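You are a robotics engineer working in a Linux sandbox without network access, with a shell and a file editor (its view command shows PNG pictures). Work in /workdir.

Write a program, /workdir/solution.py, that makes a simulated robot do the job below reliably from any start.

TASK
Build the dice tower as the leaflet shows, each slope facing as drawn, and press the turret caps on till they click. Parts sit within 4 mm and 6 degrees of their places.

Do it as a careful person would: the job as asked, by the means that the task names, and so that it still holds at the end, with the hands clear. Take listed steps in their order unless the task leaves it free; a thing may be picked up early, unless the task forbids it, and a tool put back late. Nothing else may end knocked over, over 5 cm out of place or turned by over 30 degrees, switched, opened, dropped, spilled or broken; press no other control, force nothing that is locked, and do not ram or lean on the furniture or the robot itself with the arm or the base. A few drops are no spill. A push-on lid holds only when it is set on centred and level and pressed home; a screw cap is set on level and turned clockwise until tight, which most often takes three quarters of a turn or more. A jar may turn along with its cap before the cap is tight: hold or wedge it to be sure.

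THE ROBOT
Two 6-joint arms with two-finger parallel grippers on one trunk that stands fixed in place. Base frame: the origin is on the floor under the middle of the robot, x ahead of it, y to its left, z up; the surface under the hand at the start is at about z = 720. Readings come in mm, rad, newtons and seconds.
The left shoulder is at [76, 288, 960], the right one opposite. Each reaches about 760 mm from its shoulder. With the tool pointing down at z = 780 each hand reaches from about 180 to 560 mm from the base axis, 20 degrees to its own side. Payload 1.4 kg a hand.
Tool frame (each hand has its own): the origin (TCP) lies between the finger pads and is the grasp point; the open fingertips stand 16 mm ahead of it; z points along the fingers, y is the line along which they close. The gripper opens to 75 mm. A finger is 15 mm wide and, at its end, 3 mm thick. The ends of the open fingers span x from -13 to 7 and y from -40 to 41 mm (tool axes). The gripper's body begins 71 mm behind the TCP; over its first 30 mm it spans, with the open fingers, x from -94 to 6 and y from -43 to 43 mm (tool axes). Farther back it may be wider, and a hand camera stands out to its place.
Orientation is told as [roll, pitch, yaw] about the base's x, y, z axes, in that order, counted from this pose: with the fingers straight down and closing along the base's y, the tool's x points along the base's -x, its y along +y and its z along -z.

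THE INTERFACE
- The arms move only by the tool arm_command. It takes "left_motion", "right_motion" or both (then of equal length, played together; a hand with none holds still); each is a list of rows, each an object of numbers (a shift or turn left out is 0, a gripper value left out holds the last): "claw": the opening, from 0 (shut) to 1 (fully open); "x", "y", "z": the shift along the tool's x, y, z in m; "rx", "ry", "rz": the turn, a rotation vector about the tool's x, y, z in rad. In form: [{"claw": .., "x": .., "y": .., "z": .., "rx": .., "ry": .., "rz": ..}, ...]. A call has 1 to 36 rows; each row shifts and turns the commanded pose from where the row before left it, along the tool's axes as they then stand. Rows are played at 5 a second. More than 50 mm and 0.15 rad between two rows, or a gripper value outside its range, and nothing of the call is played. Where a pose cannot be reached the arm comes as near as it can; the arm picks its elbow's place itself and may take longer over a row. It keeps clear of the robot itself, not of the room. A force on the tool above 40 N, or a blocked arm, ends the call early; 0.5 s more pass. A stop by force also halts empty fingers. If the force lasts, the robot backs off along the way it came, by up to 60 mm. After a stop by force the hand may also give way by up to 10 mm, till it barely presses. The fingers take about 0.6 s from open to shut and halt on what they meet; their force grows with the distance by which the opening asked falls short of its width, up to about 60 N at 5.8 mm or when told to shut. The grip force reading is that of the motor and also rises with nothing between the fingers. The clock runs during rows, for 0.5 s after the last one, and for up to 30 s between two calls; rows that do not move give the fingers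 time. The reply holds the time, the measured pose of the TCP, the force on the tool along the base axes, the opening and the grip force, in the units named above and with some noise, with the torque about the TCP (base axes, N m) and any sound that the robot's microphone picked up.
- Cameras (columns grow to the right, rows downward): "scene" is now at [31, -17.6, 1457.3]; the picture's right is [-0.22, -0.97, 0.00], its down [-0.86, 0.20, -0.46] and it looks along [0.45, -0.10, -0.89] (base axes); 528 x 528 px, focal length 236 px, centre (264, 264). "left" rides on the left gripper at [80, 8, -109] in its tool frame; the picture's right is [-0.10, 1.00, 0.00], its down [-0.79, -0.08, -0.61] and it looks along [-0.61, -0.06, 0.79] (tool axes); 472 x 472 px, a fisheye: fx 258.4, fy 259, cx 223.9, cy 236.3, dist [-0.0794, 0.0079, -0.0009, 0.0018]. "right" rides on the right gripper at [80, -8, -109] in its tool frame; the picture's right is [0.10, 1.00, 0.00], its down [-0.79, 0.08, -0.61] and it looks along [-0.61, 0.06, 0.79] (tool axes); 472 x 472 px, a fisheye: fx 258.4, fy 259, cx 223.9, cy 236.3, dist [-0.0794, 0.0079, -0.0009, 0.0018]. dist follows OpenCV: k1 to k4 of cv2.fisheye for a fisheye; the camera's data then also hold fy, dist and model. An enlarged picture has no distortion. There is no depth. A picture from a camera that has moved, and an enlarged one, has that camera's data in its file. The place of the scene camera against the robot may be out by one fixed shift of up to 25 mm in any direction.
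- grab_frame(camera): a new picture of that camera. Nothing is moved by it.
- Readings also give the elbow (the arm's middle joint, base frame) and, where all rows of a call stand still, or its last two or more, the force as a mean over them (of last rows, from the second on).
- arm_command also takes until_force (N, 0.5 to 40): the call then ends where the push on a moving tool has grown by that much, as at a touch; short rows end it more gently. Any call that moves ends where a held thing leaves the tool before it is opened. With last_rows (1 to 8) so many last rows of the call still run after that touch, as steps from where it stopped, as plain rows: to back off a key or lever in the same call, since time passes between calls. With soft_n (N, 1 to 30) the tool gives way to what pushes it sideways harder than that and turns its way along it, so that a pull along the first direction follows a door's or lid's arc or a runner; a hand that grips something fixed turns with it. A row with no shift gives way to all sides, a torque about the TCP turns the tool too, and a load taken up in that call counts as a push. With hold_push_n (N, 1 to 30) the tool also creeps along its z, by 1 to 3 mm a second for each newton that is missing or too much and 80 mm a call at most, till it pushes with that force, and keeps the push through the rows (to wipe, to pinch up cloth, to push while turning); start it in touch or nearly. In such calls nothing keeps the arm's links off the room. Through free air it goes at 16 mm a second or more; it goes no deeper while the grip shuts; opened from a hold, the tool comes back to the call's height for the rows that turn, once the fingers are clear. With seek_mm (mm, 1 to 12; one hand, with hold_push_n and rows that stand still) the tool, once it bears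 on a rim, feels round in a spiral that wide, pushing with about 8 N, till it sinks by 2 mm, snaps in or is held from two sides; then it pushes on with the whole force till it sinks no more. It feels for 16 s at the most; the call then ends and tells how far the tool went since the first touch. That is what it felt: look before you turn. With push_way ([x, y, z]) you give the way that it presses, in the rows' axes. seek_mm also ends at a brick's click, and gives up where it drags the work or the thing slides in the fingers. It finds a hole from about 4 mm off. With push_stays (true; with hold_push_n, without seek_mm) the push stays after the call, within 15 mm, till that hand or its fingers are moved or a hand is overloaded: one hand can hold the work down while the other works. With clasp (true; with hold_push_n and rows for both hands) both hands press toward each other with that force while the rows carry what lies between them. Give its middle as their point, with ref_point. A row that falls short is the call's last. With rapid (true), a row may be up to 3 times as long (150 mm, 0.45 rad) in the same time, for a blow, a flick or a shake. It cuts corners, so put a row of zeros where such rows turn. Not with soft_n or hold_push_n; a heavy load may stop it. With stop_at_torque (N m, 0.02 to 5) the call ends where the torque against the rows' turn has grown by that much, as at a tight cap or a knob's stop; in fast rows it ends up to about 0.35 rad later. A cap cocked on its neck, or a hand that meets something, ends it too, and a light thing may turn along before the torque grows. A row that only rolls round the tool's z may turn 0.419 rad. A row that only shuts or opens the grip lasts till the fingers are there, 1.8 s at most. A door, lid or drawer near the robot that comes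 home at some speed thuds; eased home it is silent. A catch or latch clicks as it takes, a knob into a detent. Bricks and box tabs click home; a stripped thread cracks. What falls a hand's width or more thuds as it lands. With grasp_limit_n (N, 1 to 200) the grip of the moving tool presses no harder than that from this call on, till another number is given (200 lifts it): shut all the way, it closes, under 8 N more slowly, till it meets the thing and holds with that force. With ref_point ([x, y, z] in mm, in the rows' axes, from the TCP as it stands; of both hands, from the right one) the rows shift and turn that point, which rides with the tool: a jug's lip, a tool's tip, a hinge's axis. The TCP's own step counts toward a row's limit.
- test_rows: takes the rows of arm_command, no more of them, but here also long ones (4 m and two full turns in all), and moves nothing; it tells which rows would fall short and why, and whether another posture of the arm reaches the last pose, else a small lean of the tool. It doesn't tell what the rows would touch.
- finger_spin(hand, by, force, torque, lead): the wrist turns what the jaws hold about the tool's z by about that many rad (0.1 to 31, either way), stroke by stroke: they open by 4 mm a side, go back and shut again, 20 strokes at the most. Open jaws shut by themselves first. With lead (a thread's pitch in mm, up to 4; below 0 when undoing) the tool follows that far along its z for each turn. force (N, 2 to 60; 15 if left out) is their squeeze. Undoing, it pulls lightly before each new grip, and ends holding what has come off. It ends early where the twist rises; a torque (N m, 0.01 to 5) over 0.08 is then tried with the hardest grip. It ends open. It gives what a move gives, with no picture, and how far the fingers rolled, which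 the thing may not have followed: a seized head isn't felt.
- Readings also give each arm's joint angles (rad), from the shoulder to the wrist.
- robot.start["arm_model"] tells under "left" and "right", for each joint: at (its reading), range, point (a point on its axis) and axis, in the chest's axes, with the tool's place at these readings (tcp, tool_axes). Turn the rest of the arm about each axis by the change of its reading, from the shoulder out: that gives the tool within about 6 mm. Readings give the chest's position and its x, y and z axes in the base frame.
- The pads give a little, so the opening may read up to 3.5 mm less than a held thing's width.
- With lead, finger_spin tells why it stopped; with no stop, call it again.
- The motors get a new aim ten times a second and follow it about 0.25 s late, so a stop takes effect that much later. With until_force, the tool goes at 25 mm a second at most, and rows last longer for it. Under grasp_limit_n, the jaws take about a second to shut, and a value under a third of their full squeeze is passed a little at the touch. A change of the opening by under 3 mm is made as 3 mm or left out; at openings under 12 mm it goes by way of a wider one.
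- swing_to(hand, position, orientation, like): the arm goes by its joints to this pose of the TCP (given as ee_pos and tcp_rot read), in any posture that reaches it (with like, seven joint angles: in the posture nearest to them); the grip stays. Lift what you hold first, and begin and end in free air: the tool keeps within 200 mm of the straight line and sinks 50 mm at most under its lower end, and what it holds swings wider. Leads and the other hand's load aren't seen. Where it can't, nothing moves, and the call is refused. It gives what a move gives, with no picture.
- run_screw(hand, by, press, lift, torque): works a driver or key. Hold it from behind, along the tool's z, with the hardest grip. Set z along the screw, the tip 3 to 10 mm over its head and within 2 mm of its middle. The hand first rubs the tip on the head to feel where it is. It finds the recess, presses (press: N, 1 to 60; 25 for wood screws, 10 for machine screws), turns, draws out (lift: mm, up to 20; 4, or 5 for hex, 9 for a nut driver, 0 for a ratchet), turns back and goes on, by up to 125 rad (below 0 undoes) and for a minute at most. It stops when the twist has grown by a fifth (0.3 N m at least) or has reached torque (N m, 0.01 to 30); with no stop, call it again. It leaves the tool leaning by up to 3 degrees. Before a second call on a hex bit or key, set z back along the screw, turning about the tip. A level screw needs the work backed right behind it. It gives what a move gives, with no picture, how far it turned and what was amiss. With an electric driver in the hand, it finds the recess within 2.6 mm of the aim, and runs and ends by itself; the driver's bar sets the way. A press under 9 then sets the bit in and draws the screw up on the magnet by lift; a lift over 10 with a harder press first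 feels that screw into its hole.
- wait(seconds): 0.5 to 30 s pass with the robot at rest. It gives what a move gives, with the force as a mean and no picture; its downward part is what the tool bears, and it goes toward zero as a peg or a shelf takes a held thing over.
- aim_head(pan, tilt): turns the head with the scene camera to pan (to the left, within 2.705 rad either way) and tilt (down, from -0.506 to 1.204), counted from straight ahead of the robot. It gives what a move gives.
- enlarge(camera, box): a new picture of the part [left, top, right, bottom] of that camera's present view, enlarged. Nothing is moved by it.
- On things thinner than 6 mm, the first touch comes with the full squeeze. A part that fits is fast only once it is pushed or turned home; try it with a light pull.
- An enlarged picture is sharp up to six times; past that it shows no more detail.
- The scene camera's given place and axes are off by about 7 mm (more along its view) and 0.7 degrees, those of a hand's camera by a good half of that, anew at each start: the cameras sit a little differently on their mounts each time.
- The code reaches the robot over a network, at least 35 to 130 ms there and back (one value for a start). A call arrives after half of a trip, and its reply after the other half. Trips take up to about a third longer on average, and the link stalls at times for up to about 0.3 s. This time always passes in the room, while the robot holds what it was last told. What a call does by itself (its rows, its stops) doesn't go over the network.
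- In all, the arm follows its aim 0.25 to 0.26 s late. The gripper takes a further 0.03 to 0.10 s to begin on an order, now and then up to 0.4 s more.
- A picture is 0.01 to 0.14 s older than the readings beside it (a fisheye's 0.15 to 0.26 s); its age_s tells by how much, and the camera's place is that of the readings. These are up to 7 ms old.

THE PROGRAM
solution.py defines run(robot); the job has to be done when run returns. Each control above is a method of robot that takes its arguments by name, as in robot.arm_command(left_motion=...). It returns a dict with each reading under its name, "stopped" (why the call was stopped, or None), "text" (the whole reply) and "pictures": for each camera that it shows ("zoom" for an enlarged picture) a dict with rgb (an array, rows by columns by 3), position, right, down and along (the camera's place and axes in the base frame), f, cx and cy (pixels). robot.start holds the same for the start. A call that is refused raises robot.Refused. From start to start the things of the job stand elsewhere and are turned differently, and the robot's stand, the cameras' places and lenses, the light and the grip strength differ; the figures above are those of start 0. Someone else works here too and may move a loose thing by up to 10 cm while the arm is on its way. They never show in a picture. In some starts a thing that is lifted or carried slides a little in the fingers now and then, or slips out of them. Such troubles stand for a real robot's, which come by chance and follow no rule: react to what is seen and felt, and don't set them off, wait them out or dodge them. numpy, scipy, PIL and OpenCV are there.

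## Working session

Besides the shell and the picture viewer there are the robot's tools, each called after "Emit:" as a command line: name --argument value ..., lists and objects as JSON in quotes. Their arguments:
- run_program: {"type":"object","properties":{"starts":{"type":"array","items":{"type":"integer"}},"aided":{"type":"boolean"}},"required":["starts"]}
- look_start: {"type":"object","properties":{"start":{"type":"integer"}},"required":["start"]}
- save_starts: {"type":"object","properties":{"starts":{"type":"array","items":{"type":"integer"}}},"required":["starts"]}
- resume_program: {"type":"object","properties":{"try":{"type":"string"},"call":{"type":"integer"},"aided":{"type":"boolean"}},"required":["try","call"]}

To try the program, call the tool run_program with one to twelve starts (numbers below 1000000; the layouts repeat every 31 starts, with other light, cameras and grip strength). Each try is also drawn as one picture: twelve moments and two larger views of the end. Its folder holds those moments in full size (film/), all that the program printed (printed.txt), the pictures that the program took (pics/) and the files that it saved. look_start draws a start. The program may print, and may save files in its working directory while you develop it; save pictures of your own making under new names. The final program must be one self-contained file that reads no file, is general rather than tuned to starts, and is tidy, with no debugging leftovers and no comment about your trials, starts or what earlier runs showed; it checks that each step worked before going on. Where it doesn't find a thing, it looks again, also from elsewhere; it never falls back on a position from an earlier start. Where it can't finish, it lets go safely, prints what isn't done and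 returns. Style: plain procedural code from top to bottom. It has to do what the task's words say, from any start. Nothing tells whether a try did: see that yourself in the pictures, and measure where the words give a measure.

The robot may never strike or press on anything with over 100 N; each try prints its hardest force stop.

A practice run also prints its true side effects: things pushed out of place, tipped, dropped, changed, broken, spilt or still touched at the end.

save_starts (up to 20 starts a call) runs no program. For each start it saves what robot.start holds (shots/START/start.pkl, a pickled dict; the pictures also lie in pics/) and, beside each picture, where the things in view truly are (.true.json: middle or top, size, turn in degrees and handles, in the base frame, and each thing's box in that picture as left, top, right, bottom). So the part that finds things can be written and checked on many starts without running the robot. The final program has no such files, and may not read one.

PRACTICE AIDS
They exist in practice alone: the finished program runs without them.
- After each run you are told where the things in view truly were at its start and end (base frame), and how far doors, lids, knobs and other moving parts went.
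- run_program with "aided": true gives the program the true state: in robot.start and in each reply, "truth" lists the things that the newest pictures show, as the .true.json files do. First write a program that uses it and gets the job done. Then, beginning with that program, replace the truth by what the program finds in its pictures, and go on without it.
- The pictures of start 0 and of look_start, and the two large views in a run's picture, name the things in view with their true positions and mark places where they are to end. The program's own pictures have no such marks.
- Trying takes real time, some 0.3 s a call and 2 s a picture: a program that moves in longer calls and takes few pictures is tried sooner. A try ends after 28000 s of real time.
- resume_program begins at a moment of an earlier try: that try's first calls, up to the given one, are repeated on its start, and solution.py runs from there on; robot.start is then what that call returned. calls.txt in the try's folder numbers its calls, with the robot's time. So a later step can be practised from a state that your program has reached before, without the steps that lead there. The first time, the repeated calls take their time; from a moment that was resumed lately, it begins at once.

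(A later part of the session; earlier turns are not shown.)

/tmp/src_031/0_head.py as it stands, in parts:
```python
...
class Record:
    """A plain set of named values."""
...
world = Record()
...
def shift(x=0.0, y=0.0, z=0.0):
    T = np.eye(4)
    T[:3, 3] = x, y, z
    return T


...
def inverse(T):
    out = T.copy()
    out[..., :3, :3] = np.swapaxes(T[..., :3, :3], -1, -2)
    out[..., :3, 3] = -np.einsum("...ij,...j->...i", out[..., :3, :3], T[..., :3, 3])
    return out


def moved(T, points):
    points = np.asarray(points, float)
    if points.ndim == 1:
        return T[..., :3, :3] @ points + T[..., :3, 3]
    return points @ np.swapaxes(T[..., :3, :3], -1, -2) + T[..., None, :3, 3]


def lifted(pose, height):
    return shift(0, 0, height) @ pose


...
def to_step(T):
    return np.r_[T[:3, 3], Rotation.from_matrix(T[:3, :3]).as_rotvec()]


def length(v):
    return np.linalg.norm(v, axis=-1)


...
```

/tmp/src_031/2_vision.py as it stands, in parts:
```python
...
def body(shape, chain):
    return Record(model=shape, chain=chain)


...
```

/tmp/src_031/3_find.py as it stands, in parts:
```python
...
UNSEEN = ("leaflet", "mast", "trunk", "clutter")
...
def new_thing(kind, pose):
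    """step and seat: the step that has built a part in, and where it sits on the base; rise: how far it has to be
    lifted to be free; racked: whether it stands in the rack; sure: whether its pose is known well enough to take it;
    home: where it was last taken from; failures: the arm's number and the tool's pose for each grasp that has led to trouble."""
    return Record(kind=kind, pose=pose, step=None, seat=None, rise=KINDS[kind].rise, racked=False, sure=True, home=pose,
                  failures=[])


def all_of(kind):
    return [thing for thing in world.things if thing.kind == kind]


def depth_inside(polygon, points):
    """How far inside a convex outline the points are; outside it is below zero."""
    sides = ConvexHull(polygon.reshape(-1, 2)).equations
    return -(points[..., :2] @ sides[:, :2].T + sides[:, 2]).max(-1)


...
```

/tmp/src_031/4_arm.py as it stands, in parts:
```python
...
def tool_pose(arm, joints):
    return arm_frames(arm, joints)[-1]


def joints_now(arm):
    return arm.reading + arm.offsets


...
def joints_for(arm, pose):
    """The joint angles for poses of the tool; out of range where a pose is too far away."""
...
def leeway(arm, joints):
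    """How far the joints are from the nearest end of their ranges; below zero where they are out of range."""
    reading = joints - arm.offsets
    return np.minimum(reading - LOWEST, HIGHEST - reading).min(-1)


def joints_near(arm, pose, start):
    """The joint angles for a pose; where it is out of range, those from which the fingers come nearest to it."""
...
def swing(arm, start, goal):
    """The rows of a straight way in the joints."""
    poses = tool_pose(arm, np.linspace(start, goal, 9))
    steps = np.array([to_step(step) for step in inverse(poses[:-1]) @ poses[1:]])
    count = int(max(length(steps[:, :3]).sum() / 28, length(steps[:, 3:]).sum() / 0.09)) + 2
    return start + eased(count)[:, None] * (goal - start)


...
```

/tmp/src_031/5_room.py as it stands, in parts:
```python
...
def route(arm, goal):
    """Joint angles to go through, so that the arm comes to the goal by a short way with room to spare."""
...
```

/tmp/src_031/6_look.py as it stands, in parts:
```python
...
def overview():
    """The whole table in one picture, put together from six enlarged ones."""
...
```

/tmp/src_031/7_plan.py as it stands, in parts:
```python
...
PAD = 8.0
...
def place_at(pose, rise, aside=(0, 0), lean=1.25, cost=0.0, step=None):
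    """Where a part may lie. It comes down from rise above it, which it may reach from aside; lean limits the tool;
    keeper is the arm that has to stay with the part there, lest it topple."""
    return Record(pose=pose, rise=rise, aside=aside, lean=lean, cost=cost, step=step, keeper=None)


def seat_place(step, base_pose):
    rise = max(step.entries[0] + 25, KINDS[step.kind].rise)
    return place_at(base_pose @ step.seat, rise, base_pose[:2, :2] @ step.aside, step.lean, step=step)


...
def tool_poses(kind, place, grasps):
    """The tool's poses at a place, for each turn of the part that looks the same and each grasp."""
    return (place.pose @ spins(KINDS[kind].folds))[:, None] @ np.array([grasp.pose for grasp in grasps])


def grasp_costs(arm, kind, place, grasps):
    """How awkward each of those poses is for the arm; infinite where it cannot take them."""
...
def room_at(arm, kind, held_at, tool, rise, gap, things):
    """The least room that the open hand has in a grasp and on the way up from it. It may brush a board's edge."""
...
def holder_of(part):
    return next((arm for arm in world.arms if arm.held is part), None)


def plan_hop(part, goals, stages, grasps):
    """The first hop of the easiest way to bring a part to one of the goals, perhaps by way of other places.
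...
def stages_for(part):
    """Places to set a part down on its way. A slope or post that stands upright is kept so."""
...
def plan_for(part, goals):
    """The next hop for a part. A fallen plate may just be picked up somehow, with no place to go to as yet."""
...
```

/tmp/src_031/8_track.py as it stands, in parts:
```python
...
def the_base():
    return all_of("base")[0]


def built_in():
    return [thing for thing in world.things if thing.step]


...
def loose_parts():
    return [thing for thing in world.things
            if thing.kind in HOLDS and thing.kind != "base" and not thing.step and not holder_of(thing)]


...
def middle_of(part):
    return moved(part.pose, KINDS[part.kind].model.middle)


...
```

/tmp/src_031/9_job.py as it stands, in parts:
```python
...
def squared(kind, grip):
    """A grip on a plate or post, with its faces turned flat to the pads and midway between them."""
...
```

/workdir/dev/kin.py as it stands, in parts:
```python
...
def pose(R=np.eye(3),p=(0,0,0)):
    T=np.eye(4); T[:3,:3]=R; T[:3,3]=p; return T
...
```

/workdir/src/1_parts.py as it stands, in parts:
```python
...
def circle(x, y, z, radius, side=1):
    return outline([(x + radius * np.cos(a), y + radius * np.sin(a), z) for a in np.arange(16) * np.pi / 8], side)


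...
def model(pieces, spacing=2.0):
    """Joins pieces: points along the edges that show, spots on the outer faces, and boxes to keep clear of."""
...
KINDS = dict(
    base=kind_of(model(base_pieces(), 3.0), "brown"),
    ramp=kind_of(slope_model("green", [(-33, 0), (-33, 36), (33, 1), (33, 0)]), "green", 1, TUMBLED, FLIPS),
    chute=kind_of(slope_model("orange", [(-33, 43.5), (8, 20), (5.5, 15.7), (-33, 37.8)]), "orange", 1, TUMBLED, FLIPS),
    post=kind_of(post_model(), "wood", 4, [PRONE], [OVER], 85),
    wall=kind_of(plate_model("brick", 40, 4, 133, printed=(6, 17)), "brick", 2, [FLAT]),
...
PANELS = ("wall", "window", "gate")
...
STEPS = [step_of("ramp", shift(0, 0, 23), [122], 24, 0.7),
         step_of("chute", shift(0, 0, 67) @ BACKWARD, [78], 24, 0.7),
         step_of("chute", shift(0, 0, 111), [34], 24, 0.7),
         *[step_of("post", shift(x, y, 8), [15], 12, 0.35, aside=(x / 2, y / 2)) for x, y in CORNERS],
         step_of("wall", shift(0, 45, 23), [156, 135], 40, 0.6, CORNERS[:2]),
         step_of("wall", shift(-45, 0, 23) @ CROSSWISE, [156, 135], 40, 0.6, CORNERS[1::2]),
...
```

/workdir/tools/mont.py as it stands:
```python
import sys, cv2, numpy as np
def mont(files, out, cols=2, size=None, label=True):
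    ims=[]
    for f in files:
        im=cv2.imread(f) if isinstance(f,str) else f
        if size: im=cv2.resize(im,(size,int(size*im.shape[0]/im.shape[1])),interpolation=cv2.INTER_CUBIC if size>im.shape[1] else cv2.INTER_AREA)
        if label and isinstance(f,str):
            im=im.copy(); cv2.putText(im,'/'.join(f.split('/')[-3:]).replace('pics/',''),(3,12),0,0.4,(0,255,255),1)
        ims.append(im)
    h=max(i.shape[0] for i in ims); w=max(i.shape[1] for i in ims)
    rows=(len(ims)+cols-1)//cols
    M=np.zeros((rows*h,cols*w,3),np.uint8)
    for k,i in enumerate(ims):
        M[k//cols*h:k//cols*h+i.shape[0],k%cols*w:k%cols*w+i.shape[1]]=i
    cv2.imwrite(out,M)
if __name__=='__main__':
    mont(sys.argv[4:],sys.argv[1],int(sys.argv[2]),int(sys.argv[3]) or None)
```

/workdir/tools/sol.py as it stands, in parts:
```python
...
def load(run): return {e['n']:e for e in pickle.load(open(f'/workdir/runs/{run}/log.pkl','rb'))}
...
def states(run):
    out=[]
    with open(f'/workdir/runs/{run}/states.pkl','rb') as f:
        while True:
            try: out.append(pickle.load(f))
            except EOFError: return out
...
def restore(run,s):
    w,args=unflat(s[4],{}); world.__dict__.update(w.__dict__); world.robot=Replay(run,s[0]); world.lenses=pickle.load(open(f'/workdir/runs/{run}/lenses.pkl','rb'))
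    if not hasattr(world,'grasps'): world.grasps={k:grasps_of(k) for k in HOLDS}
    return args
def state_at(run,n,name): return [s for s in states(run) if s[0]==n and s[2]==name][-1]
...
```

```bash
cd /workdir && grep -a "search_table" runs/031_start28/trace.txt | head -2 | sed 's/post@[^]]*\] //g' | cut -c1-500; tools/s 031_start28 690 900 170 | grep "plan_hop\|RAISE\|closely" | head -20; cat tools/rp.py tools/first.py
```

```text
  48  101.3  = search_table wall@[531 -239 728 -1 0] window@[531 -294 728 -1 0] wall@[530 -349 728 -1 0] gate@[529 -404 728 -1 0] fence@[416 -277 728 89 0] crown@[563 232 728 6 0] chute@[443 26 720 -97 0] chute@[387 280 728 100 0] ramp@[341 69 720 -62 0] cap@[778 338 731 94 90] cap@[468 357 739 -69 90] cap@[494 389 739 -17 90] cap@[311 223 731 59 89] cpu 12.0
 911 1595.7  = search_table fence@[416 -277 728 89 0] cap@[778 338 731 94 90] cpu 0.0
 705 1198.3 = plan_hop left grasp[2 -0 10 22] T[303 210 739 38] place[398 105 720 -162] T[390 102 735 52] 2 q[-0.88 0.76 2.27 0.36 -0.62 1.15][-0.78 0.68 2.29 -0.35 -0.77
 739 1268.8 = plan_hop right grasp[-0 1 13 22] T[403 104 740 18] place[409 -50 890 -5] T[407 -52 910 17] 1 q[0.87 1.15 1.00 0.68 0.07 0.23][0.62 0.52 1.44 0.90 -0.09 -0.3
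 777 1336.9 = plan_hop left grasp[2 0 10 22] T[473 343 747 37] place[491 270 728 89] T[484 266 743 53] 2 q[-0.18 1.26 1.04 1.21 -0.54 0.93][-0.25 0.70 2.27 -0.60 -0.58 -0
 799 1385.0 = plan_hop left grasp[0 1 13 22] T[494 271 749 13] place[319 -43 887 -5] T[318 -41 908 13] 1 q[-0.07 0.84 1.58 0.50 -0.01 -0.04][-0.92 0.58 1.34 0.99 0.05 0.2
 840 1450.5 = plan_hop left grasp[2 0 10 22] T[478 393 745 52] place[311 73 720 -91] T[316 76 737 38] 2 q[0.37 0.68 2.28 -0.61 0.51 0.45][-0.40 1.10 1.45 1.04 0.50 -0.78]
 861 1499.8 = plan_hop right grasp[-0 0 11 22] T[312 72 739 2] place[402 -139 891 -5] T[402 -139 910 2] 1 q[0.87 1.01 1.31 0.83 -0.03 1.26][0.32 0.46 1.55 1.16 -0.02 1.45
 900 1573.6 = plan_hop None cap@[778 338 731 94 90]
 900 1573.6 = plan_hop None cap@[778 338 731 94 90]
 900 1573.6 RAISE do_step Trouble('no way to take the cap') 
"""rp.py run:n ... : replays the look whose result line in trace.txt has call number n"""
from sol import *
ims=[]
for item in sys.argv[1:]:
    run,n=item.split(':'); s=[s for s in states(run) if s[0]<int(n) and s[2].startswith(('look','find_in'))][-1]; args=restore(run,s); LAST.all=[]
    try: r=globals()[s[2]](*args)
    except Trouble as e: r=e
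    print(item,s[2],r if not isinstance(r,tuple) else r[1],[' '.join('%.0f/%d'%(b.agree*100,b.count) for b in f[1]) for f in LAST.all]); ims+=overlays(max(LAST.all,key=lambda f:f[1][-1].agree))
mont(ims,'/workdir/v/a.png',3 if len(ims)!=4 else 2,520)
from sol import *
for d in sorted(glob.glob('/workdir/runs/%s_*/'%sys.argv[1])):
  r=d.split('/')[-2]; s=[s for s in states(r) if s[2]=='do_step'][0]; restore(r,s); world.robot.n=s[0]-6
  old=[t for t in loose_parts() if not t.racked]; world.things=[t for t in world.things if t not in old]; k=len(world.things)
  v=overview(); t=time.time(); search_table(v,0.55); new=world.things[k:]
  rack=all_of('rack')[0]; f=find_parts(v,'full_rack',1,[UPRIGHT],all_of('mast')+all_of('trunk'),unsure=12); b=find_parts(v,'base',1,[UPRIGHT],all_of('mast')+all_of('trunk'),unsure=12)
  print(r,len(old),len(new),round(time.time()-t),[(x.kind,middle_of(x)) for x in old if not any(y.kind==x.kind and near(x.kind,x.pose,y.pose,5,8) for y in new)],[length((x.pose-rack.pose)[:3,3]).round(1) for x in f],[length((x.pose-the_base().pose)[:3,3]).round(1) for x in b],flush=True)
```

```bash
cd /workdir && tools/s 031_start30 940 1000 170 | grep -v "= route\|= set_fingers\|= line_up" | head -30; ls runs/031_start28/film | tail -4
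```

```text
 942 1743.1 = look_at_part True q 0.86 [-0.3 -1.2 -0.3][-2.3 -2.1 -0.1] tilt 118.5
 947 1750.5 = find_in_fingers True q 0.86 grip [-7.8 -0.4 6.8 -0.3 77.0 0.3]
 947 1750.5 set_down left place[344 282 739 -104] 
 949 1757.2 = find_in_fingers True q 0.86 grip [-7.8 -0.4 6.6 -0.3 76.7 0.2]
 951 1761.4 let_go left 55 
 955 1766.7 = look_at_part True q 0.76 [0.1 -0.6 0.9][-1.2 0.3 0.1] tilt 88.6
 955 1766.7 do_step 13
 955 1766.7 = plan_hop right grasp[2 -0 10 22] T[341 265 745 52] place[287 137 728 -137] T[291 132 745 38] 2 q[1.07 1.15 1.24 -0.14 -0.21 -0.16][0.80 1.14 1.31 0.67 -0.66
 956 1774.6 take right cap@[345 281 739 76 90] 22 T[341 265 745 52] 
 961 1788.8 = look_at_part True q 0.83 [5.6 8.2 6.6][1.6 -0.4 -0.0] tilt 91.7
 964 1793.1 = look_at_part True q 0.76 [-1.4 -0.5 -1.0][-1.4 0.4 -0.4] tilt 90.2
 970 1802.1 = find_in_fingers True q 0.76 grip [-5.2 0.4 17.7 0.1 141.6 -0.2]
 970 1802.1 set_down right place[287 137 728 -137] 
 971 1806.9 !! {'stopped': 'stopped in row 17 (right hand): the held thing left the tool; the commanded pose is now the measured one', 'heard': 'thud, thud', 'stopped in 
 972 1807.7 RAISE set_down Trouble('the right arm did not get there (stopped in row 17 (right hand): the held thing left the tool; the commanded pose is now the measured 
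 973 1809.2 survey 
 981 1819.9 = search_table fence@[351 -409 728 89 0] cap@[559 425 728 -155 91] cap@[432 424 733 123 90] cap@[545 409 754 -100 90]
 981 1819.9 do_step 13
 981 1819.9 look_closely cap@[545 409 754 -100 90] 
 987 1857.0 RAISE do_step Replan() 
 987 1857.0 do_step 13
 987 1857.0 = plan_hop left grasp[2 0 10 22] T[429 439 739 37] place[508 178 728 141] T[505 185 743 53] 2 q[0.67 1.14 1.33 1.00 0.57 -1.01][-0.04 0.83 1.87 -0.03 0.83 0.9
 989 1871.7 take left cap@[432 424 731 102 90] 22 T[429 439 739 37] 
 993 1878.2 = look_at_part True q 0.92 [0.0 0.2 0.5][0.5 0.1 0.6] tilt 89.5
 995 1880.9 = look_at_part True q 0.77 [-0.3 0.3 -0.8][-0.4 -0.1 -0.5] tilt 89.9
 999 1887.0 = find_in_fingers True q 0.77 grip [6.6 -0.2 14.4 -159.7 0.0 83.0]
 999 1887.0 set_down left place[508 178 728 141] 
08_989s.png
09_1160s.png
10_1430s.png
11_1642s.png
```

```bash
cd /workdir/tools && cat > t1.py <<'E'
from sol import *
run='031_start28'
s=state_at(run,900,'do_step'); restore(run,s)
part=[p for p in loose_parts() if p.kind=='cap'][0]; print(part.pose, all_of('leaflet')[0].pose, world.table[:,0].max(0),world.table[:,0].min(0))
arm=world.arms[0]; print(arm.offsets)
G=world.grasps['cap']; pl=place_at(part.pose,55)
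T=tool_poses('cap',pl,G); q=joints_for(arm,T); lw=leeway(arm,q); lean=np.arccos(-T[...,2,2].clip(-1,1)); ask=np.abs(T[...,2,1])
ok=(ask<0.2)&(lean<1.5)
for i in np.argsort(-np.where(ok,lw,-9),axis=None)[:8]:
    i=np.unravel_index(i,lw.shape); print(lw[i],q[i],lean[i],G[i[1]].width)
# farthest pad point at table height
Q=np.random.default_rng(0).uniform([0,1.2,.42,-1,0,0],[0,2,.6,1,0,0],(200000,6)); P=moved(tool_pose(arm,Q),(0,0,10.5)); k=np.flatnonzero(np.abs(P[:,2]-731)<2); k=k[np.argsort(-P[k,0])[:3]]; print(P[k]-arm.root[:3,3],Q[k],np.arccos(-tool_pose(arm,Q[k])[:,2,2]))
world.robot.n=911-6; v=overview(); cv2.imwrite('/workdir/v/a.png',cv2.resize(v.rgb[:,:,::-1],None,fx=.8,fy=.8))
E
python3 t1.py; grep -a "cap@.7[3-9]" ../runs/031_start23/trace.txt | grep -v search | cut -c1-200 | head -3;  grep -a "plan_hop.*T.7[2-9]" ../runs/031_start23/trace.txt | cut -c1-200 | head -3
```

```text
[[ -0.    -1.     0.08 777.51]
 [  0.    -0.08  -1.   338.26]
 [  1.     0.     0.   731.05]
 [  0.     0.     0.     1.  ]] [[  1.     0.06   0.   777.22]
 [ -0.06   1.     0.   -16.45]
 [  0.     0.     1.   720.  ]
 [  0.     0.     0.     1.  ]] [898. 592.] [ 254. -700.]
[-0.02 -0.    0.   -0.04 -0.02  0.05]
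0.5227939768577468 [ 0.02  1.48  0.95 -0.6  -0.05 -0.02] 1.308974413628217 30.5
0.4905830822618451 [ 0.02  1.51  0.98 -0.74 -0.06 -0.01] 1.396240393075527 30.5
0.47819086794574717 [-0.05  1.52  0.93 -0.66 -0.41 -0.28] 1.3688243435479313 32.83245330886954
0.47253937924589295 [ 0.09  1.53  0.9  -0.64  0.29  0.24] 1.3706643220848078 32.83245330886954
0.468918752211624 [ 0.02  1.46  0.89 -0.43 -0.05 -0.02] 1.2217084573793782 30.5
0.4422936722107238 [ 0.02  1.56  0.98 -0.87 -0.06 -0.01] 1.4835063872050835 30.5
0.4290743509601331 [-0.03  1.47  0.85 -0.36 -0.33 -0.34] 1.1975518441936845 32.83245330886954
0.4161468773153773 [-0.09  1.57  0.84 -0.63 -0.53 -0.11] 1.39506512349187 32.83245330886954
[[ 754.14    0.   -227.2 ]
 [ 754.1     0.   -227.5 ]
 [ 753.95    0.   -227.48]] [[ 0.    1.78  0.43 -0.52  0.    0.  ]
 [ 0.    1.78  0.43 -0.51  0.    0.  ]
 [ 0.    1.8   0.43 -0.56  0.    0.  ]] [1.45 1.44 1.48]
1143 2129.0  = plan_hop None cap@[762 422 731 -1 90]
1144 2140.7  take left cap@[762 422 731 -1 90] 22 T[741 423 740 54] 
1143 2129.0  = plan_hop left grasp[4 0 15 22] T[741 423 740 54] place[301 79 720 131] T[308 85 741 36] 2 q[0.22 1.49 0.57 0.16 0.19 0.14][-0.35 0.96 1.73 0.80 0.54 -0.96] cpu 1.8
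```

View /workdir/v/a.png

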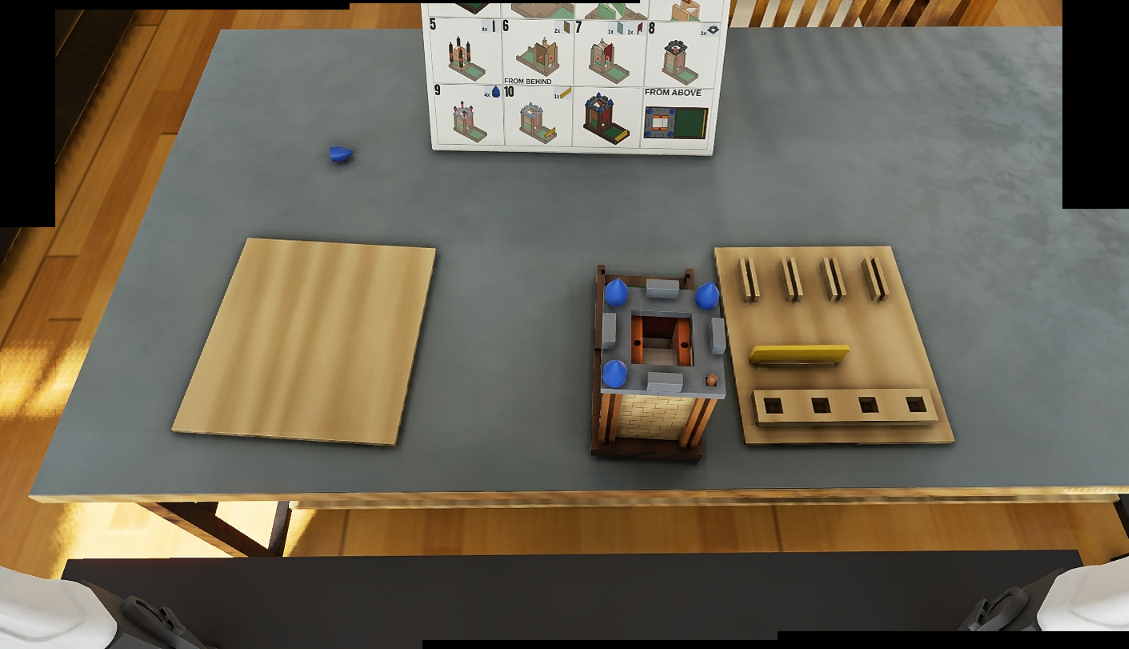

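```bash
cd /workdir/tools && cat fall.py lost.py; python3 -c "import mujoco" ; python3 -c "import pybullet"; python3 -c "import numba"; which gcc g++ cc clang rustc; pip list 2>/dev/null | head -40
```

```text
from sol import *
kind=sys.argv[1]; N=int(sys.argv[2]); rng=np.random.default_rng(1); res=[]
ks=[i for i,s in enumerate(STEPS) if s.kind==kind]
W=[]
for d in sorted(glob.glob('/workdir/runs/02[239]_*')):
    run=os.path.basename(d); S=states(run)
    for k in ks:
        s=[s for s in S if s[2]=='do_step' and s[3]==k]
        if s: W.append((run,s[-1],k))
while len(res)<N:
    run,s,k=W[rng.integers(len(W))]; restore(run,s)
    if any(a.held for a in world.arms): continue
    for part in built_in(): part.step = min(STEPS, key=lambda k: (k.kind != part.kind, length(k.seat[:3, 3] - part.seat[:3, 3])))
    seat=seat_place(STEPS[k],the_base().pose); P=[p for p in all_of(kind) if not p.step]
    if not P: continue
    part=min(P,key=lambda p:length(middle_of(p)-seat.pose[:3,3])); others=[t for t in world.things if t is not part]
    for _ in range(200):
        rests=KINDS[kind].rests; j=rng.integers(1 if kind in ('post',*PLATES) else 0,len(rests))
        xy=(middle_of(part)+rng.uniform()*(seat.pose[:3,3]-middle_of(part)))[:2]+rng.normal(size=2)*(80 if kind=='cap' else 40)
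        pose=shift(*xy)@turn(Z,rng.uniform(0,7))@resting(kind,rests[j]); g=ground(footprint(kind,pose[None]))[0]; pose=lifted(pose,g.max())
        if np.ptp(g)==0 and distances(moved(pose,KINDS[kind].model.edges)+UP*2,others,9).min()>0.5 and depth_inside(world.table,xy)>15: break
    else: continue
    part.pose,part.racked,part.failures=pose,False,[]; t=time.time(); p=plan_for(part,[seat]); res.append(bool(p))
    if not p or len(sys.argv)>3: print(run,k,'rest',j,middle_of(part).round(),'base',moved(inverse(the_base().pose),middle_of(part)).round(),'axis',pose[:3,2],'room %.0f'%distances(moved(pose,KINDS[kind].model.edges)*(1,1,0)+(TABLE+16)*UP,others,99).min(),p and len(p.tools)//2,round(time.time()-t),flush=True)
print(kind,np.mean(res))
from sol import *
import sol
_id=identify; R=[]
def identify(*a,**k):
    t=time.time(); r=_id(*a,**k); R.append((r,a[2],time.time()-t)); return r
sol.identify=identify
C=(('023_start69',527,'wall',(499,-192,739)),('023_start73',519,'window',(451,-235,756)),('023_start2',495,'wall',(674,-246,760)))
for r,n,kind,true in [C[int(i)] for i in sys.argv[1:]]:
  s=[s for s in states(r) if s[2]=='survey' and s[0]>=n][0]; restore(r,s)
  calls=[int(l.split()[0]) for l in open(f'/workdir/runs/{r}/calls.txt') if 'enlarge' in l]; world.robot.n=min(c for c in calls if c>s[0])-1
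  world.things=[t for t in world.things if t.kind!=kind or t.step or t.racked]; k=len(world.things); R.clear()
  for a in world.arms: a.reading=np.array([0.9*a.side,0.3,1.4,1.3,0,0]); a.held=None
  v=overview(); t=time.time(); search_table(v,0.72); print(r,true,round(time.time()-t),round(sum(x[2] for x in R)),[(x.kind,middle_of(x),x.pose[:3,1]) for x in world.things[k:]],flush=True)
  for j,((p,q),p0,_) in sorted(enumerate(R),key=lambda x:-x[1][0][1])[:5]: print('  ',j,round(q,2),moved(p,KINDS[kind].model.middle).round(),p[:3,1],possible(kind,p,world.things[:k],12),flush=True)
  for x in world.things[k:]:
    t=time.time(); p=plan_for(x,[seat_place([s for s in STEPS if s.kind==x.kind][0],the_base().pose)]); print('  plan',round(time.time()-t),p and (p.arm.name,p.width,p.tools[0][:3].T.ravel()),flush=True)Traceback (most recent call last):
  File "<string>", line 1, in <module>
    import pybullet
ModuleNotFoundError: No module named 'pybullet'
Traceback (most recent call last):
  File "<string>", line 1, in <module>
    import numba
ModuleNotFoundError: No module named 'numba'
which: no gcc in (/usr/local/sbin:/usr/local/bin:/usr/sbin:/usr/bin:/sbin:/bin)
which: no g++ in (/usr/local/sbin:/usr/local/bin:/usr/sbin:/usr/bin:/sbin:/bin)
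which: no cc in (/usr/local/sbin:/usr/local/bin:/usr/sbin:/usr/bin:/sbin:/bin)
which: no clang in (/usr/local/sbin:/usr/local/bin:/usr/sbin:/usr/bin:/sbin:/bin)
which: no rustc in (/usr/local/sbin:/usr/local/bin:/usr/sbin:/usr/bin:/sbin:/bin)
```

```bash
cd /workdir
cd tools && cat > phys.py <<'E'
"""My own rough physics model, made of the solids that I measured."""
from sol import *
import mujoco
def quat(T): return ' '.join('%.7f'%x for x in Rotation.from_matrix(T[:3,:3]).as_quat()[[3,0,1,2]])
def vec(v): return ' '.join('%.6f'%x for x in np.ravel(v))
def scene(static,free,extra='',more='',mu=0.6,kinds=()):
    kinds={t.kind for t in static+free}|set(kinds)
    meshes=''.join(f'<mesh name="{k}{i}" vertex="{vec(p.points/1000)}"/>' for k in kinds for i,p in enumerate(KINDS[k].model.solids))
    geoms=lambda k:''.join(f'<geom type="mesh" mesh="{k}{i}"/>' for i in range(len(KINDS[k].model.solids)))
    tab=world.table.reshape(-1,2); meshes+='<mesh name="table" vertex="%s"/>'%vec([(x/1000,y/1000,z) for x,y in tab for z in (.68,.72)])
    b='<geom type="plane" size="2 2 .1" pos="0 0 .72"/>'
    for i,board in enumerate(world.boards[1:]):
        meshes+=f'<mesh name="board{i}" vertex="{vec([(x/1000,y/1000,z) for x,y in board for z in (.71,.728)])}"/>'; b+=f'<geom type="mesh" mesh="board{i}"/>'
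    for t in static: b+=f'<body pos="{vec(t.pose[:3,3]/1000)}" quat="{quat(t.pose)}">{geoms(t.kind)}</body>'
    for i,t in enumerate(free): b+=f'<body name="f{i}" pos="{vec(t.pose[:3,3]/1000)}" quat="{quat(t.pose)}"><freejoint/>{geoms(t.kind)}</body>'
    return mujoco.MjModel.from_xml_string(f'<mujoco><compiler angle="radian"/><option timestep="0.001" cone="elliptic" impratio="10" integrator="implicitfast"/><default><geom density="900" friction="{mu} 0.003 0.00005" condim="6" solref="0.004 1" solimp="0.95 0.99 0.001"/></default><asset>{meshes}</asset><worldbody>{b}{extra}</worldbody>{more}</mujoco>')
def pose_of(d,name):
    b=d.body(name); T=shift(*b.xpos*1000); T[:3,:3]=b.xmat.reshape(3,3); return T
def fall(m,pose,v,w,secs=2.5):
    d=mujoco.MjData(m); d.qpos[:3]=pose[:3,3]/1000; d.qpos[3:7]=Rotation.from_matrix(pose[:3,:3]).as_quat()[[3,0,1,2]]; d.qvel[:3]=v/1000; d.qvel[3:6]=w
    for k in range(int(secs*10)):
        mujoco.mj_step(m,d,100)
        if k>4 and np.abs(d.qvel[:6]).max()<0.005: break
    return pose_of(d,'f0')
def relink():
    for part in built_in(): part.step=min(STEPS,key=lambda k:(k.kind!=part.kind,length(k.seat[:3,3]-part.seat[:3,3])))
def carries(pattern,kinds):
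    """States just after a part has been lifted."""
    for d in sorted(glob.glob('/workdir/runs/'+pattern)):
        run=os.path.basename(d); S=states(run); fresh=False
        for s in S:
            if s[2]=='do_step': fresh=True
            if s[2]=='find_in_fingers' and fresh and STEPS[s[3]].kind in kinds: fresh=False; yield run,s
E
cat > drop.py <<'E'
from phys import *
kinds=sys.argv[1].split(','); rng=np.random.default_rng(0); out=[]
for run,s in carries('031*',kinds):
    arm,=restore(run,s); relink(); part=arm.held; seat=seat_place(STEPS[s[3]],the_base().pose)
    if part.kind not in kinds: continue
    p=plan_hop(part,[seat],[],[])
    if not p: continue
    goal=joints_near(arm,shift(*seat.aside,seat.rise)@p.tools[1],joints_now(arm)); stops=[joints_now(arm),*route(arm,goal)]
    P=tool_pose(arm,np.vstack([swing(arm,a,b) for a,b in zip(stops,stops[1:])]))@arm.grip
    m=scene([t for t in world.things if t is not part and t.kind not in UNSEEN],[part])
    for k in rng.choice(len(P)-1,4,replace=False):
        st=to_step(inverse(P[k])@P[k+1]); T=fall(m,P[k],(P[k+1]-P[k])[:3,3]*5+rng.normal(size=3)*10,st[3:]*5+rng.normal(size=3)*.5)
        out.append((run,s,k,len(P),T))
print(len(out)); pickle.dump(out,open('/tmp/drop_%s.pkl'%kinds[0],'wb'))
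E
time python3 drop.py wall,window,gate
cat > drop2.py <<'E'
from phys import *
D=pickle.load(open('/tmp/drop_%s.pkl'%sys.argv[1],'rb')); cats={}
for j,(run,s,k,n,T) in enumerate(D):
    arm,=restore(run,s); relink(); part=arm.held; arm.held=None; part.pose=T; c=moved(T,KINDS[part.kind].model.corners); tilt=np.degrees(np.arccos(abs(T[2,1]))); mid=middle_of(part)
    cat='off' if depth_inside(world.table,mid)<0 else 'upright' if tilt>80 else 'table' if c[:,2].max()<725 else 'board' if c[:,2].max()<733 and tilt<1 else 'top<%d'%(min(t for t in (742,752,765,800,999) if c[:,2].max()<t))
    cats.setdefault(cat,[]).append(j)
for k,v in sorted(cats.items()): print(k,len(v),v[:14])
E
python3 drop2.py wall
```

```text
Traceback (most recent call last):
  File "/workdir/tools/drop.py", line 11, in <module>
    for k in rng.choice(len(P)-1,4,replace=False):
             ~~~~~~~~~~^^^^^^^^^^^^^^^^^^^^^^^^^^
  File "numpy/random/_generator.pyx", line 920, in numpy.random._generator.Generator.choice
ValueError: Cannot take a larger sample than population when replace is False

real	0m13.883s
user	0m13.529s
sys	0m0.167s
Traceback (most recent call last):
  File "/workdir/tools/drop2.py", line 2, in <module>
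    D=pickle.load(open('/tmp/drop_%s.pkl'%sys.argv[1],'rb')); cats={}
                  ~~~~^^^^^^^^^^^^^^^^^^^^^^^^^^^^^^^^^^^^^
FileNotFoundError: [Errno 2] No such file or directory: '/tmp/drop_wall.pkl'
```

```bash
cd /workdir/tools && sed -i 's/    m=scene(\[t for/    if len(P)<8: continue\n    m=scene([t for/' drop.py && time python3 drop.py wall,window,gate; python3 drop2.py wall
```

```text
176
board 1 [60]
off 6 [53, 84, 103, 107, 118, 138]
table 27 [7, 10, 20, 26, 28, 32, 34, 42, 46, 52, 54, 65, 68, 76]
top<742 20 [30, 35, 36, 69, 77, 85, 86, 88, 92, 96, 98, 101, 131, 142]
top<752 20 [9, 12, 13, 39, 50, 63, 66, 67, 93, 119, 121, 123, 127, 129]
top<765 43 [3, 8, 14, 15, 17, 19, 21, 24, 25, 27, 29, 40, 44, 47]
top<800 27 [1, 2, 5, 16, 18, 31, 37, 38, 41, 45, 56, 57, 58, 71]
top<999 22 [6, 22, 23, 43, 51, 55, 62, 70, 73, 94, 100, 105, 113, 116]
upright 10 [0, 4, 11, 33, 48, 75, 104, 110, 141, 172]
real	0m23.070s
user	0m22.690s
sys	0m0.168s
```

```bash
cd /workdir/tools && cat > drop3.py <<'E'
from phys import *
from multiprocessing import Pool
D=pickle.load(open('/tmp/drop_%s.pkl'%sys.argv[1],'rb'))
def setup(j):
    run,s,k,n,T=D[j]; arm,=restore(run,s); relink(); part=arm.held; arm.held=None; part.pose=T; part.failures=[]
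    for a in world.arms: a.reading=np.array([0.9*a.side,0.3,1.4,1.3,0,0])
    c=moved(T,KINDS[part.kind].model.corners); tilt=np.degrees(np.arccos(min(abs(T[2,1]),1))); mid=middle_of(part)
    cat='off' if depth_inside(world.table,mid)<0 else 'upright' if tilt>80 else 'table' if c[:,2].max()<727 else 'board' if c[:,2].max()<735 and tilt<1 else 'top<%d'%(min(t for t in (742,752,765,800,999) if c[:,2].max()<t))
    return part,seat_place(STEPS[s[3]],the_base().pose),cat,tilt
def one(j):
    part,seat,cat,tilt=setup(j); t=time.time(); hops=0; res='loop'
    if cat in ('off','table'): return j,cat,tilt,'-',0,0
    for hops in range(7):
        p=plan_for(part,[seat])
        if not p: res='none' if hops==0 else 'stuck'; break
        arm=p.arm
        if not arm.held: arm.held,arm.grip,arm.gap=part,squared(part.kind,inverse(p.tools[0])@part.pose),3.1 if part.kind in PANELS else p.width-1
        if p.place is seat: res='ok'; break
        tool=p.tools[0]
        if p.place and p.place.keeper: tool=p.tools[2]; arm.grip=inverse(tool)@p.place.pose
        part.pose=lifted(tool,55)@arm.grip
        if p.place and not p.place.keeper: arm.held=None; part.pose=p.place.pose
    return j,cat,tilt,res,hops,time.time()-t
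if __name__=='__main__':
    R=Pool(2).map(one,range(0,len(D),int(sys.argv[2])),1); pickle.dump(R,open('/tmp/drop3.pkl','wb'))
    for cat in sorted({r[1] for r in R}):
        print(cat,{res:[f'{r[0]}:{r[2]:.0f}' if res!='ok' else r[4] for r in R if r[1]==cat and r[3]==res] for res in sorted({r[3] for r in R if r[1]==cat})})
    print(np.mean([r[3]=='ok' for r in R]),max(r[5] for r in R))
E
time python3 drop3.py wall 2
```

```text
board {'none': ['60:0']}
off {'-': ['84:0', '118:0', '138:0']}
table {'-': ['10:0', '20:0', '26:0', '28:0', '32:0', '34:0', '42:0', '46:0', '52:0', '54:0', '68:0', '76:0', '82:0', '134:0', '136:0', '140:0', '148:0', '152:0', '158:0']}
top<742 {'none': ['30:4', '36:4', '86:4', '88:4', '92:4', '96:5', '98:4', '142:3', '164:4']}
top<752 {'none': ['50:9', '154:9', '160:7'], 'ok': [6], 'stuck': ['12:9', '66:11']}
top<765 {'none': ['64:6', '106:7', '122:4'], 'ok': [1, 4, 3, 2, 3, 3, 4, 3], 'stuck': ['24:5', '102:13', '120:17', '132:6', '146:13', '166:5', '170:18']}
top<800 {'none': ['56:14', '58:30'], 'ok': [3, 2, 3, 4, 5], 'stuck': ['18:27', '72:21', '74:12', '90:30', '124:15', '128:19', '156:24', '168:24']}
top<999 {'none': ['22:74'], 'ok': [3, 4, 2, 1, 2, 2], 'stuck': ['62:2', '70:62', '94:66', '126:41']}
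upright {'ok': [0, 0, 0, 2, 0, 0]}
0.29545454545454547 39.375067949295044
real	6m15.431s
user	11m54.966s
sys	0m9.687s
```

```bash
cd /workdir/tools && cat > t3.py <<'E'
import sys; J=[int(a) for a in sys.argv[1:]]; sys.argv=['','wall']
from drop3 import *
for j in J:
    part,seat,cat,tilt=setup(j); print('==',j,cat,part.kind,middle_of(part))
    for hops in range(7):
        p=plan_for(part,[seat])
        if not p: break
        arm=p.arm
        if not arm.held: arm.held,arm.grip,arm.gap=part,squared(part.kind,inverse(p.tools[0])@part.pose),3.1
        print(' pad',moved(inverse(arm.grip),(0,0,PAD)),'z',arm.grip[2,:3],'x',arm.grip[0,:3],len(p.tools)//2,p.place and p.place.pose[2,:3])
        if p.place is seat: break
        tool=p.tools[0]
        if p.place and p.place.keeper: tool=p.tools[2]; arm.grip=inverse(tool)@p.place.pose
        part.pose=lifted(tool,55)@arm.grip
    if not p and holder_of(part):
        g=Record(pose=inverse(arm.grip),width=3.1,cost=0.); st=stages_for(part); C=np.array([grasp_costs(arm,part.kind,s,[g]) for s in st]); print(' stuck',arm.name,len(st),np.isfinite(C).sum())
        print([round(room_at(arm,part.kind,g.pose,tool_poses(part.kind,st[a],[g])[b,0],55,8.1,[t for t in world.things if t is not part]),1) for a,b,_ in np.argwhere(np.isfinite(C))][:20])
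E
python3 t3.py 12 24 102 18 72 62
```

```text
== 12 top<752 gate [ 575.63 -498.3   732.7 ]
 pad [26.72  0.   14.49] z [ 0.25 -0.    0.97] x [-0.97 -0.    0.25] 1 None
 stuck right 200 4
[np.float64(33.0), np.float64(33.0), np.float64(33.0), np.float64(33.0)]
== 24 top<765 window [ 543.44 -237.69  746.5 ]
 pad [-35.61   0.    91.91] z [ 0.87 -0.   -0.49] x [ 0.49 -0.    0.87] 1 None
 stuck right 200 0
[]
== 102 top<765 wall [469.71 -87.54 746.58]
 pad [-31.67  -0.     6.38] z [0.76 0.   0.64] x [-0.64  0.    0.76] 1 None
 pad [-31.67  -0.     6.38] z [0.76 0.   0.64] x [-0.64  0.    0.76] 4 [1. 0. 0.]
 pad [ 20.   0. 118.] z [-0.98  0.   -0.17] x [-0.17 -0.    0.98] 3 [1. 0. 0.]
 stuck right 200 7
[np.float64(-9.9), np.float64(33.0), np.float64(33.0), np.float64(33.0), np.float64(33.0), np.float64(31.5), np.float64(5.9)]
== 18 top<800 wall [ 589.93 -165.94  742.67]
 pad [-33.03  -0.    14.24] z [0.79 0.   0.61] x [ 0.61  0.   -0.79] 1 None
 stuck right 200 2
[np.float64(12.8), np.float64(6.5)]
== 72 top<800 window [ 558.98 -171.73  746.  ]
 pad [20.71 -0.   13.57] z [0.08 0.   1.  ] x [-1.    0.    0.08] 1 None
 stuck right 200 1
[np.float64(33.0)]
== 62 top<999 gate [ 395.68 -112.12  877.93]
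 pad [ 28.73  -0.   118.36] z [ 0.21  0.   -0.98] x [-0.98  0.   -0.21] 1 None
 stuck left 200 26
[np.float64(33.0), np.float64(33.0), np.float64(33.0), np.float64(33.0), np.float64(33.0), np.float64(33.0), np.float64(33.0), np.float64(33.0), np.float64(33.0), np.float64(33.0), np.float64(33.0), np.float64(33.0), np.float64(33.0), np.float64(33.0), np.float64(33.0), np.float64(33.0), np.float64(33.0), np.float64(33.0), np.float64(33.0), np.float64(33.0)]
```

```bash
cd /workdir/tools && cat build.py && cat > top.py <<'E'
from sol import *
def plan_view(extra=(),scale=0.7):
    im=np.full((int(700*scale),int(1400*scale),3),255,np.uint8); f=lambda P:np.round(np.c_[(700-P[:,1])*scale,(850-P[:,0])*scale]).astype(np.int32)
    cv2.polylines(im,[f(world.table.reshape(-1,2))],True,(0,0,0))
    for b in world.boards: cv2.polylines(im,[cv2.convexHull(f(b))],True,(0,140,200))
    for t,c in [(t,(120,120,120)) for t in world.things]+list(extra):
        for p in KINDS[t.kind].model.solids: cv2.polylines(im,[cv2.convexHull(f(moved(t.pose,p.points)))],True,c)
    for a in world.arms:
        for r in (560,700): cv2.circle(im,tuple(map(int,f(a.root[None,:3,3])[0])),int(r*scale),(200,230,200))
    return im
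E
cat > t3.py <<'E'
import sys; sys.argv=['','wall']
from drop3 import *
from top import plan_view
ims=[]
for run in ('031_start20','031_start21','031_start24','031_start26','031_start29'):
    ex=[]
    for j,d in enumerate(D):
        if d[0]==run:
            part,seat,cat,tilt=setup(j)
            if cat in ('table','board','top<742','off'): ex.append((new_thing('wall',part.pose),(0,0,255) if cat=='table' else (255,0,0)))
    world.things.remove(part); ims.append(plan_view(ex,.45))
run='026_start67'; s=state_at(run,68,'do_step'); restore(run,s); print(list(world.__dict__),world.things[3].__dict__.keys(),world.arms[0].__dict__.keys(),[middle_of(p) for p in all_of('wall')],all_of('rack')[0].pose); ims.append(plan_view([],.45))
cv2.imwrite('/workdir/v/a.png',np.vstack([np.hstack(ims[i:i+2]) for i in (0,2,4)]))
E
python3 t3.py
```

```text
import glob,sys
def source(): return ''.join(open(f).read() for f in sorted(glob.glob('/workdir/src/[0-9]*.py')))
if __name__=='__main__':
    s=source()
    if len(sys.argv)>1: s+='\n\nMODE=%r\n'%sys.argv[1:]+open('/workdir/tools/tail.py').read().replace('#EXTRA',''.join(open('/workdir/tools/%s.py'%a[6:]).read() for a in sys.argv if a.startswith('extra=')))
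    open('/workdir/solution.py','w').write(s); print(s.count('\n'),'lines')
['dice', 'arms', 'things', 'mirages', 'boards', 'clicks', 'head', 'table', 'site', 'robot', 'lenses', 'grasps'] dict_keys(['kind', 'pose', 'step', 'seat', 'rise', 'racked', 'sure', 'home', 'failures']) dict_keys(['name', 'side', 'root', 'offsets', 'trail', 'mount', 'reading', 'aim', 'gap', 'held', 'grip']) [array([356.21, -63.38, 720.98]), array([ 517.73, -353.29,  794.5 ])] [[   1.      0.02   -0.    338.4 ]
 [  -0.02    1.     -0.   -321.72]
 [   0.      0.      1.    720.  ]
 [   0.      0.      0.      1.  ]]
```

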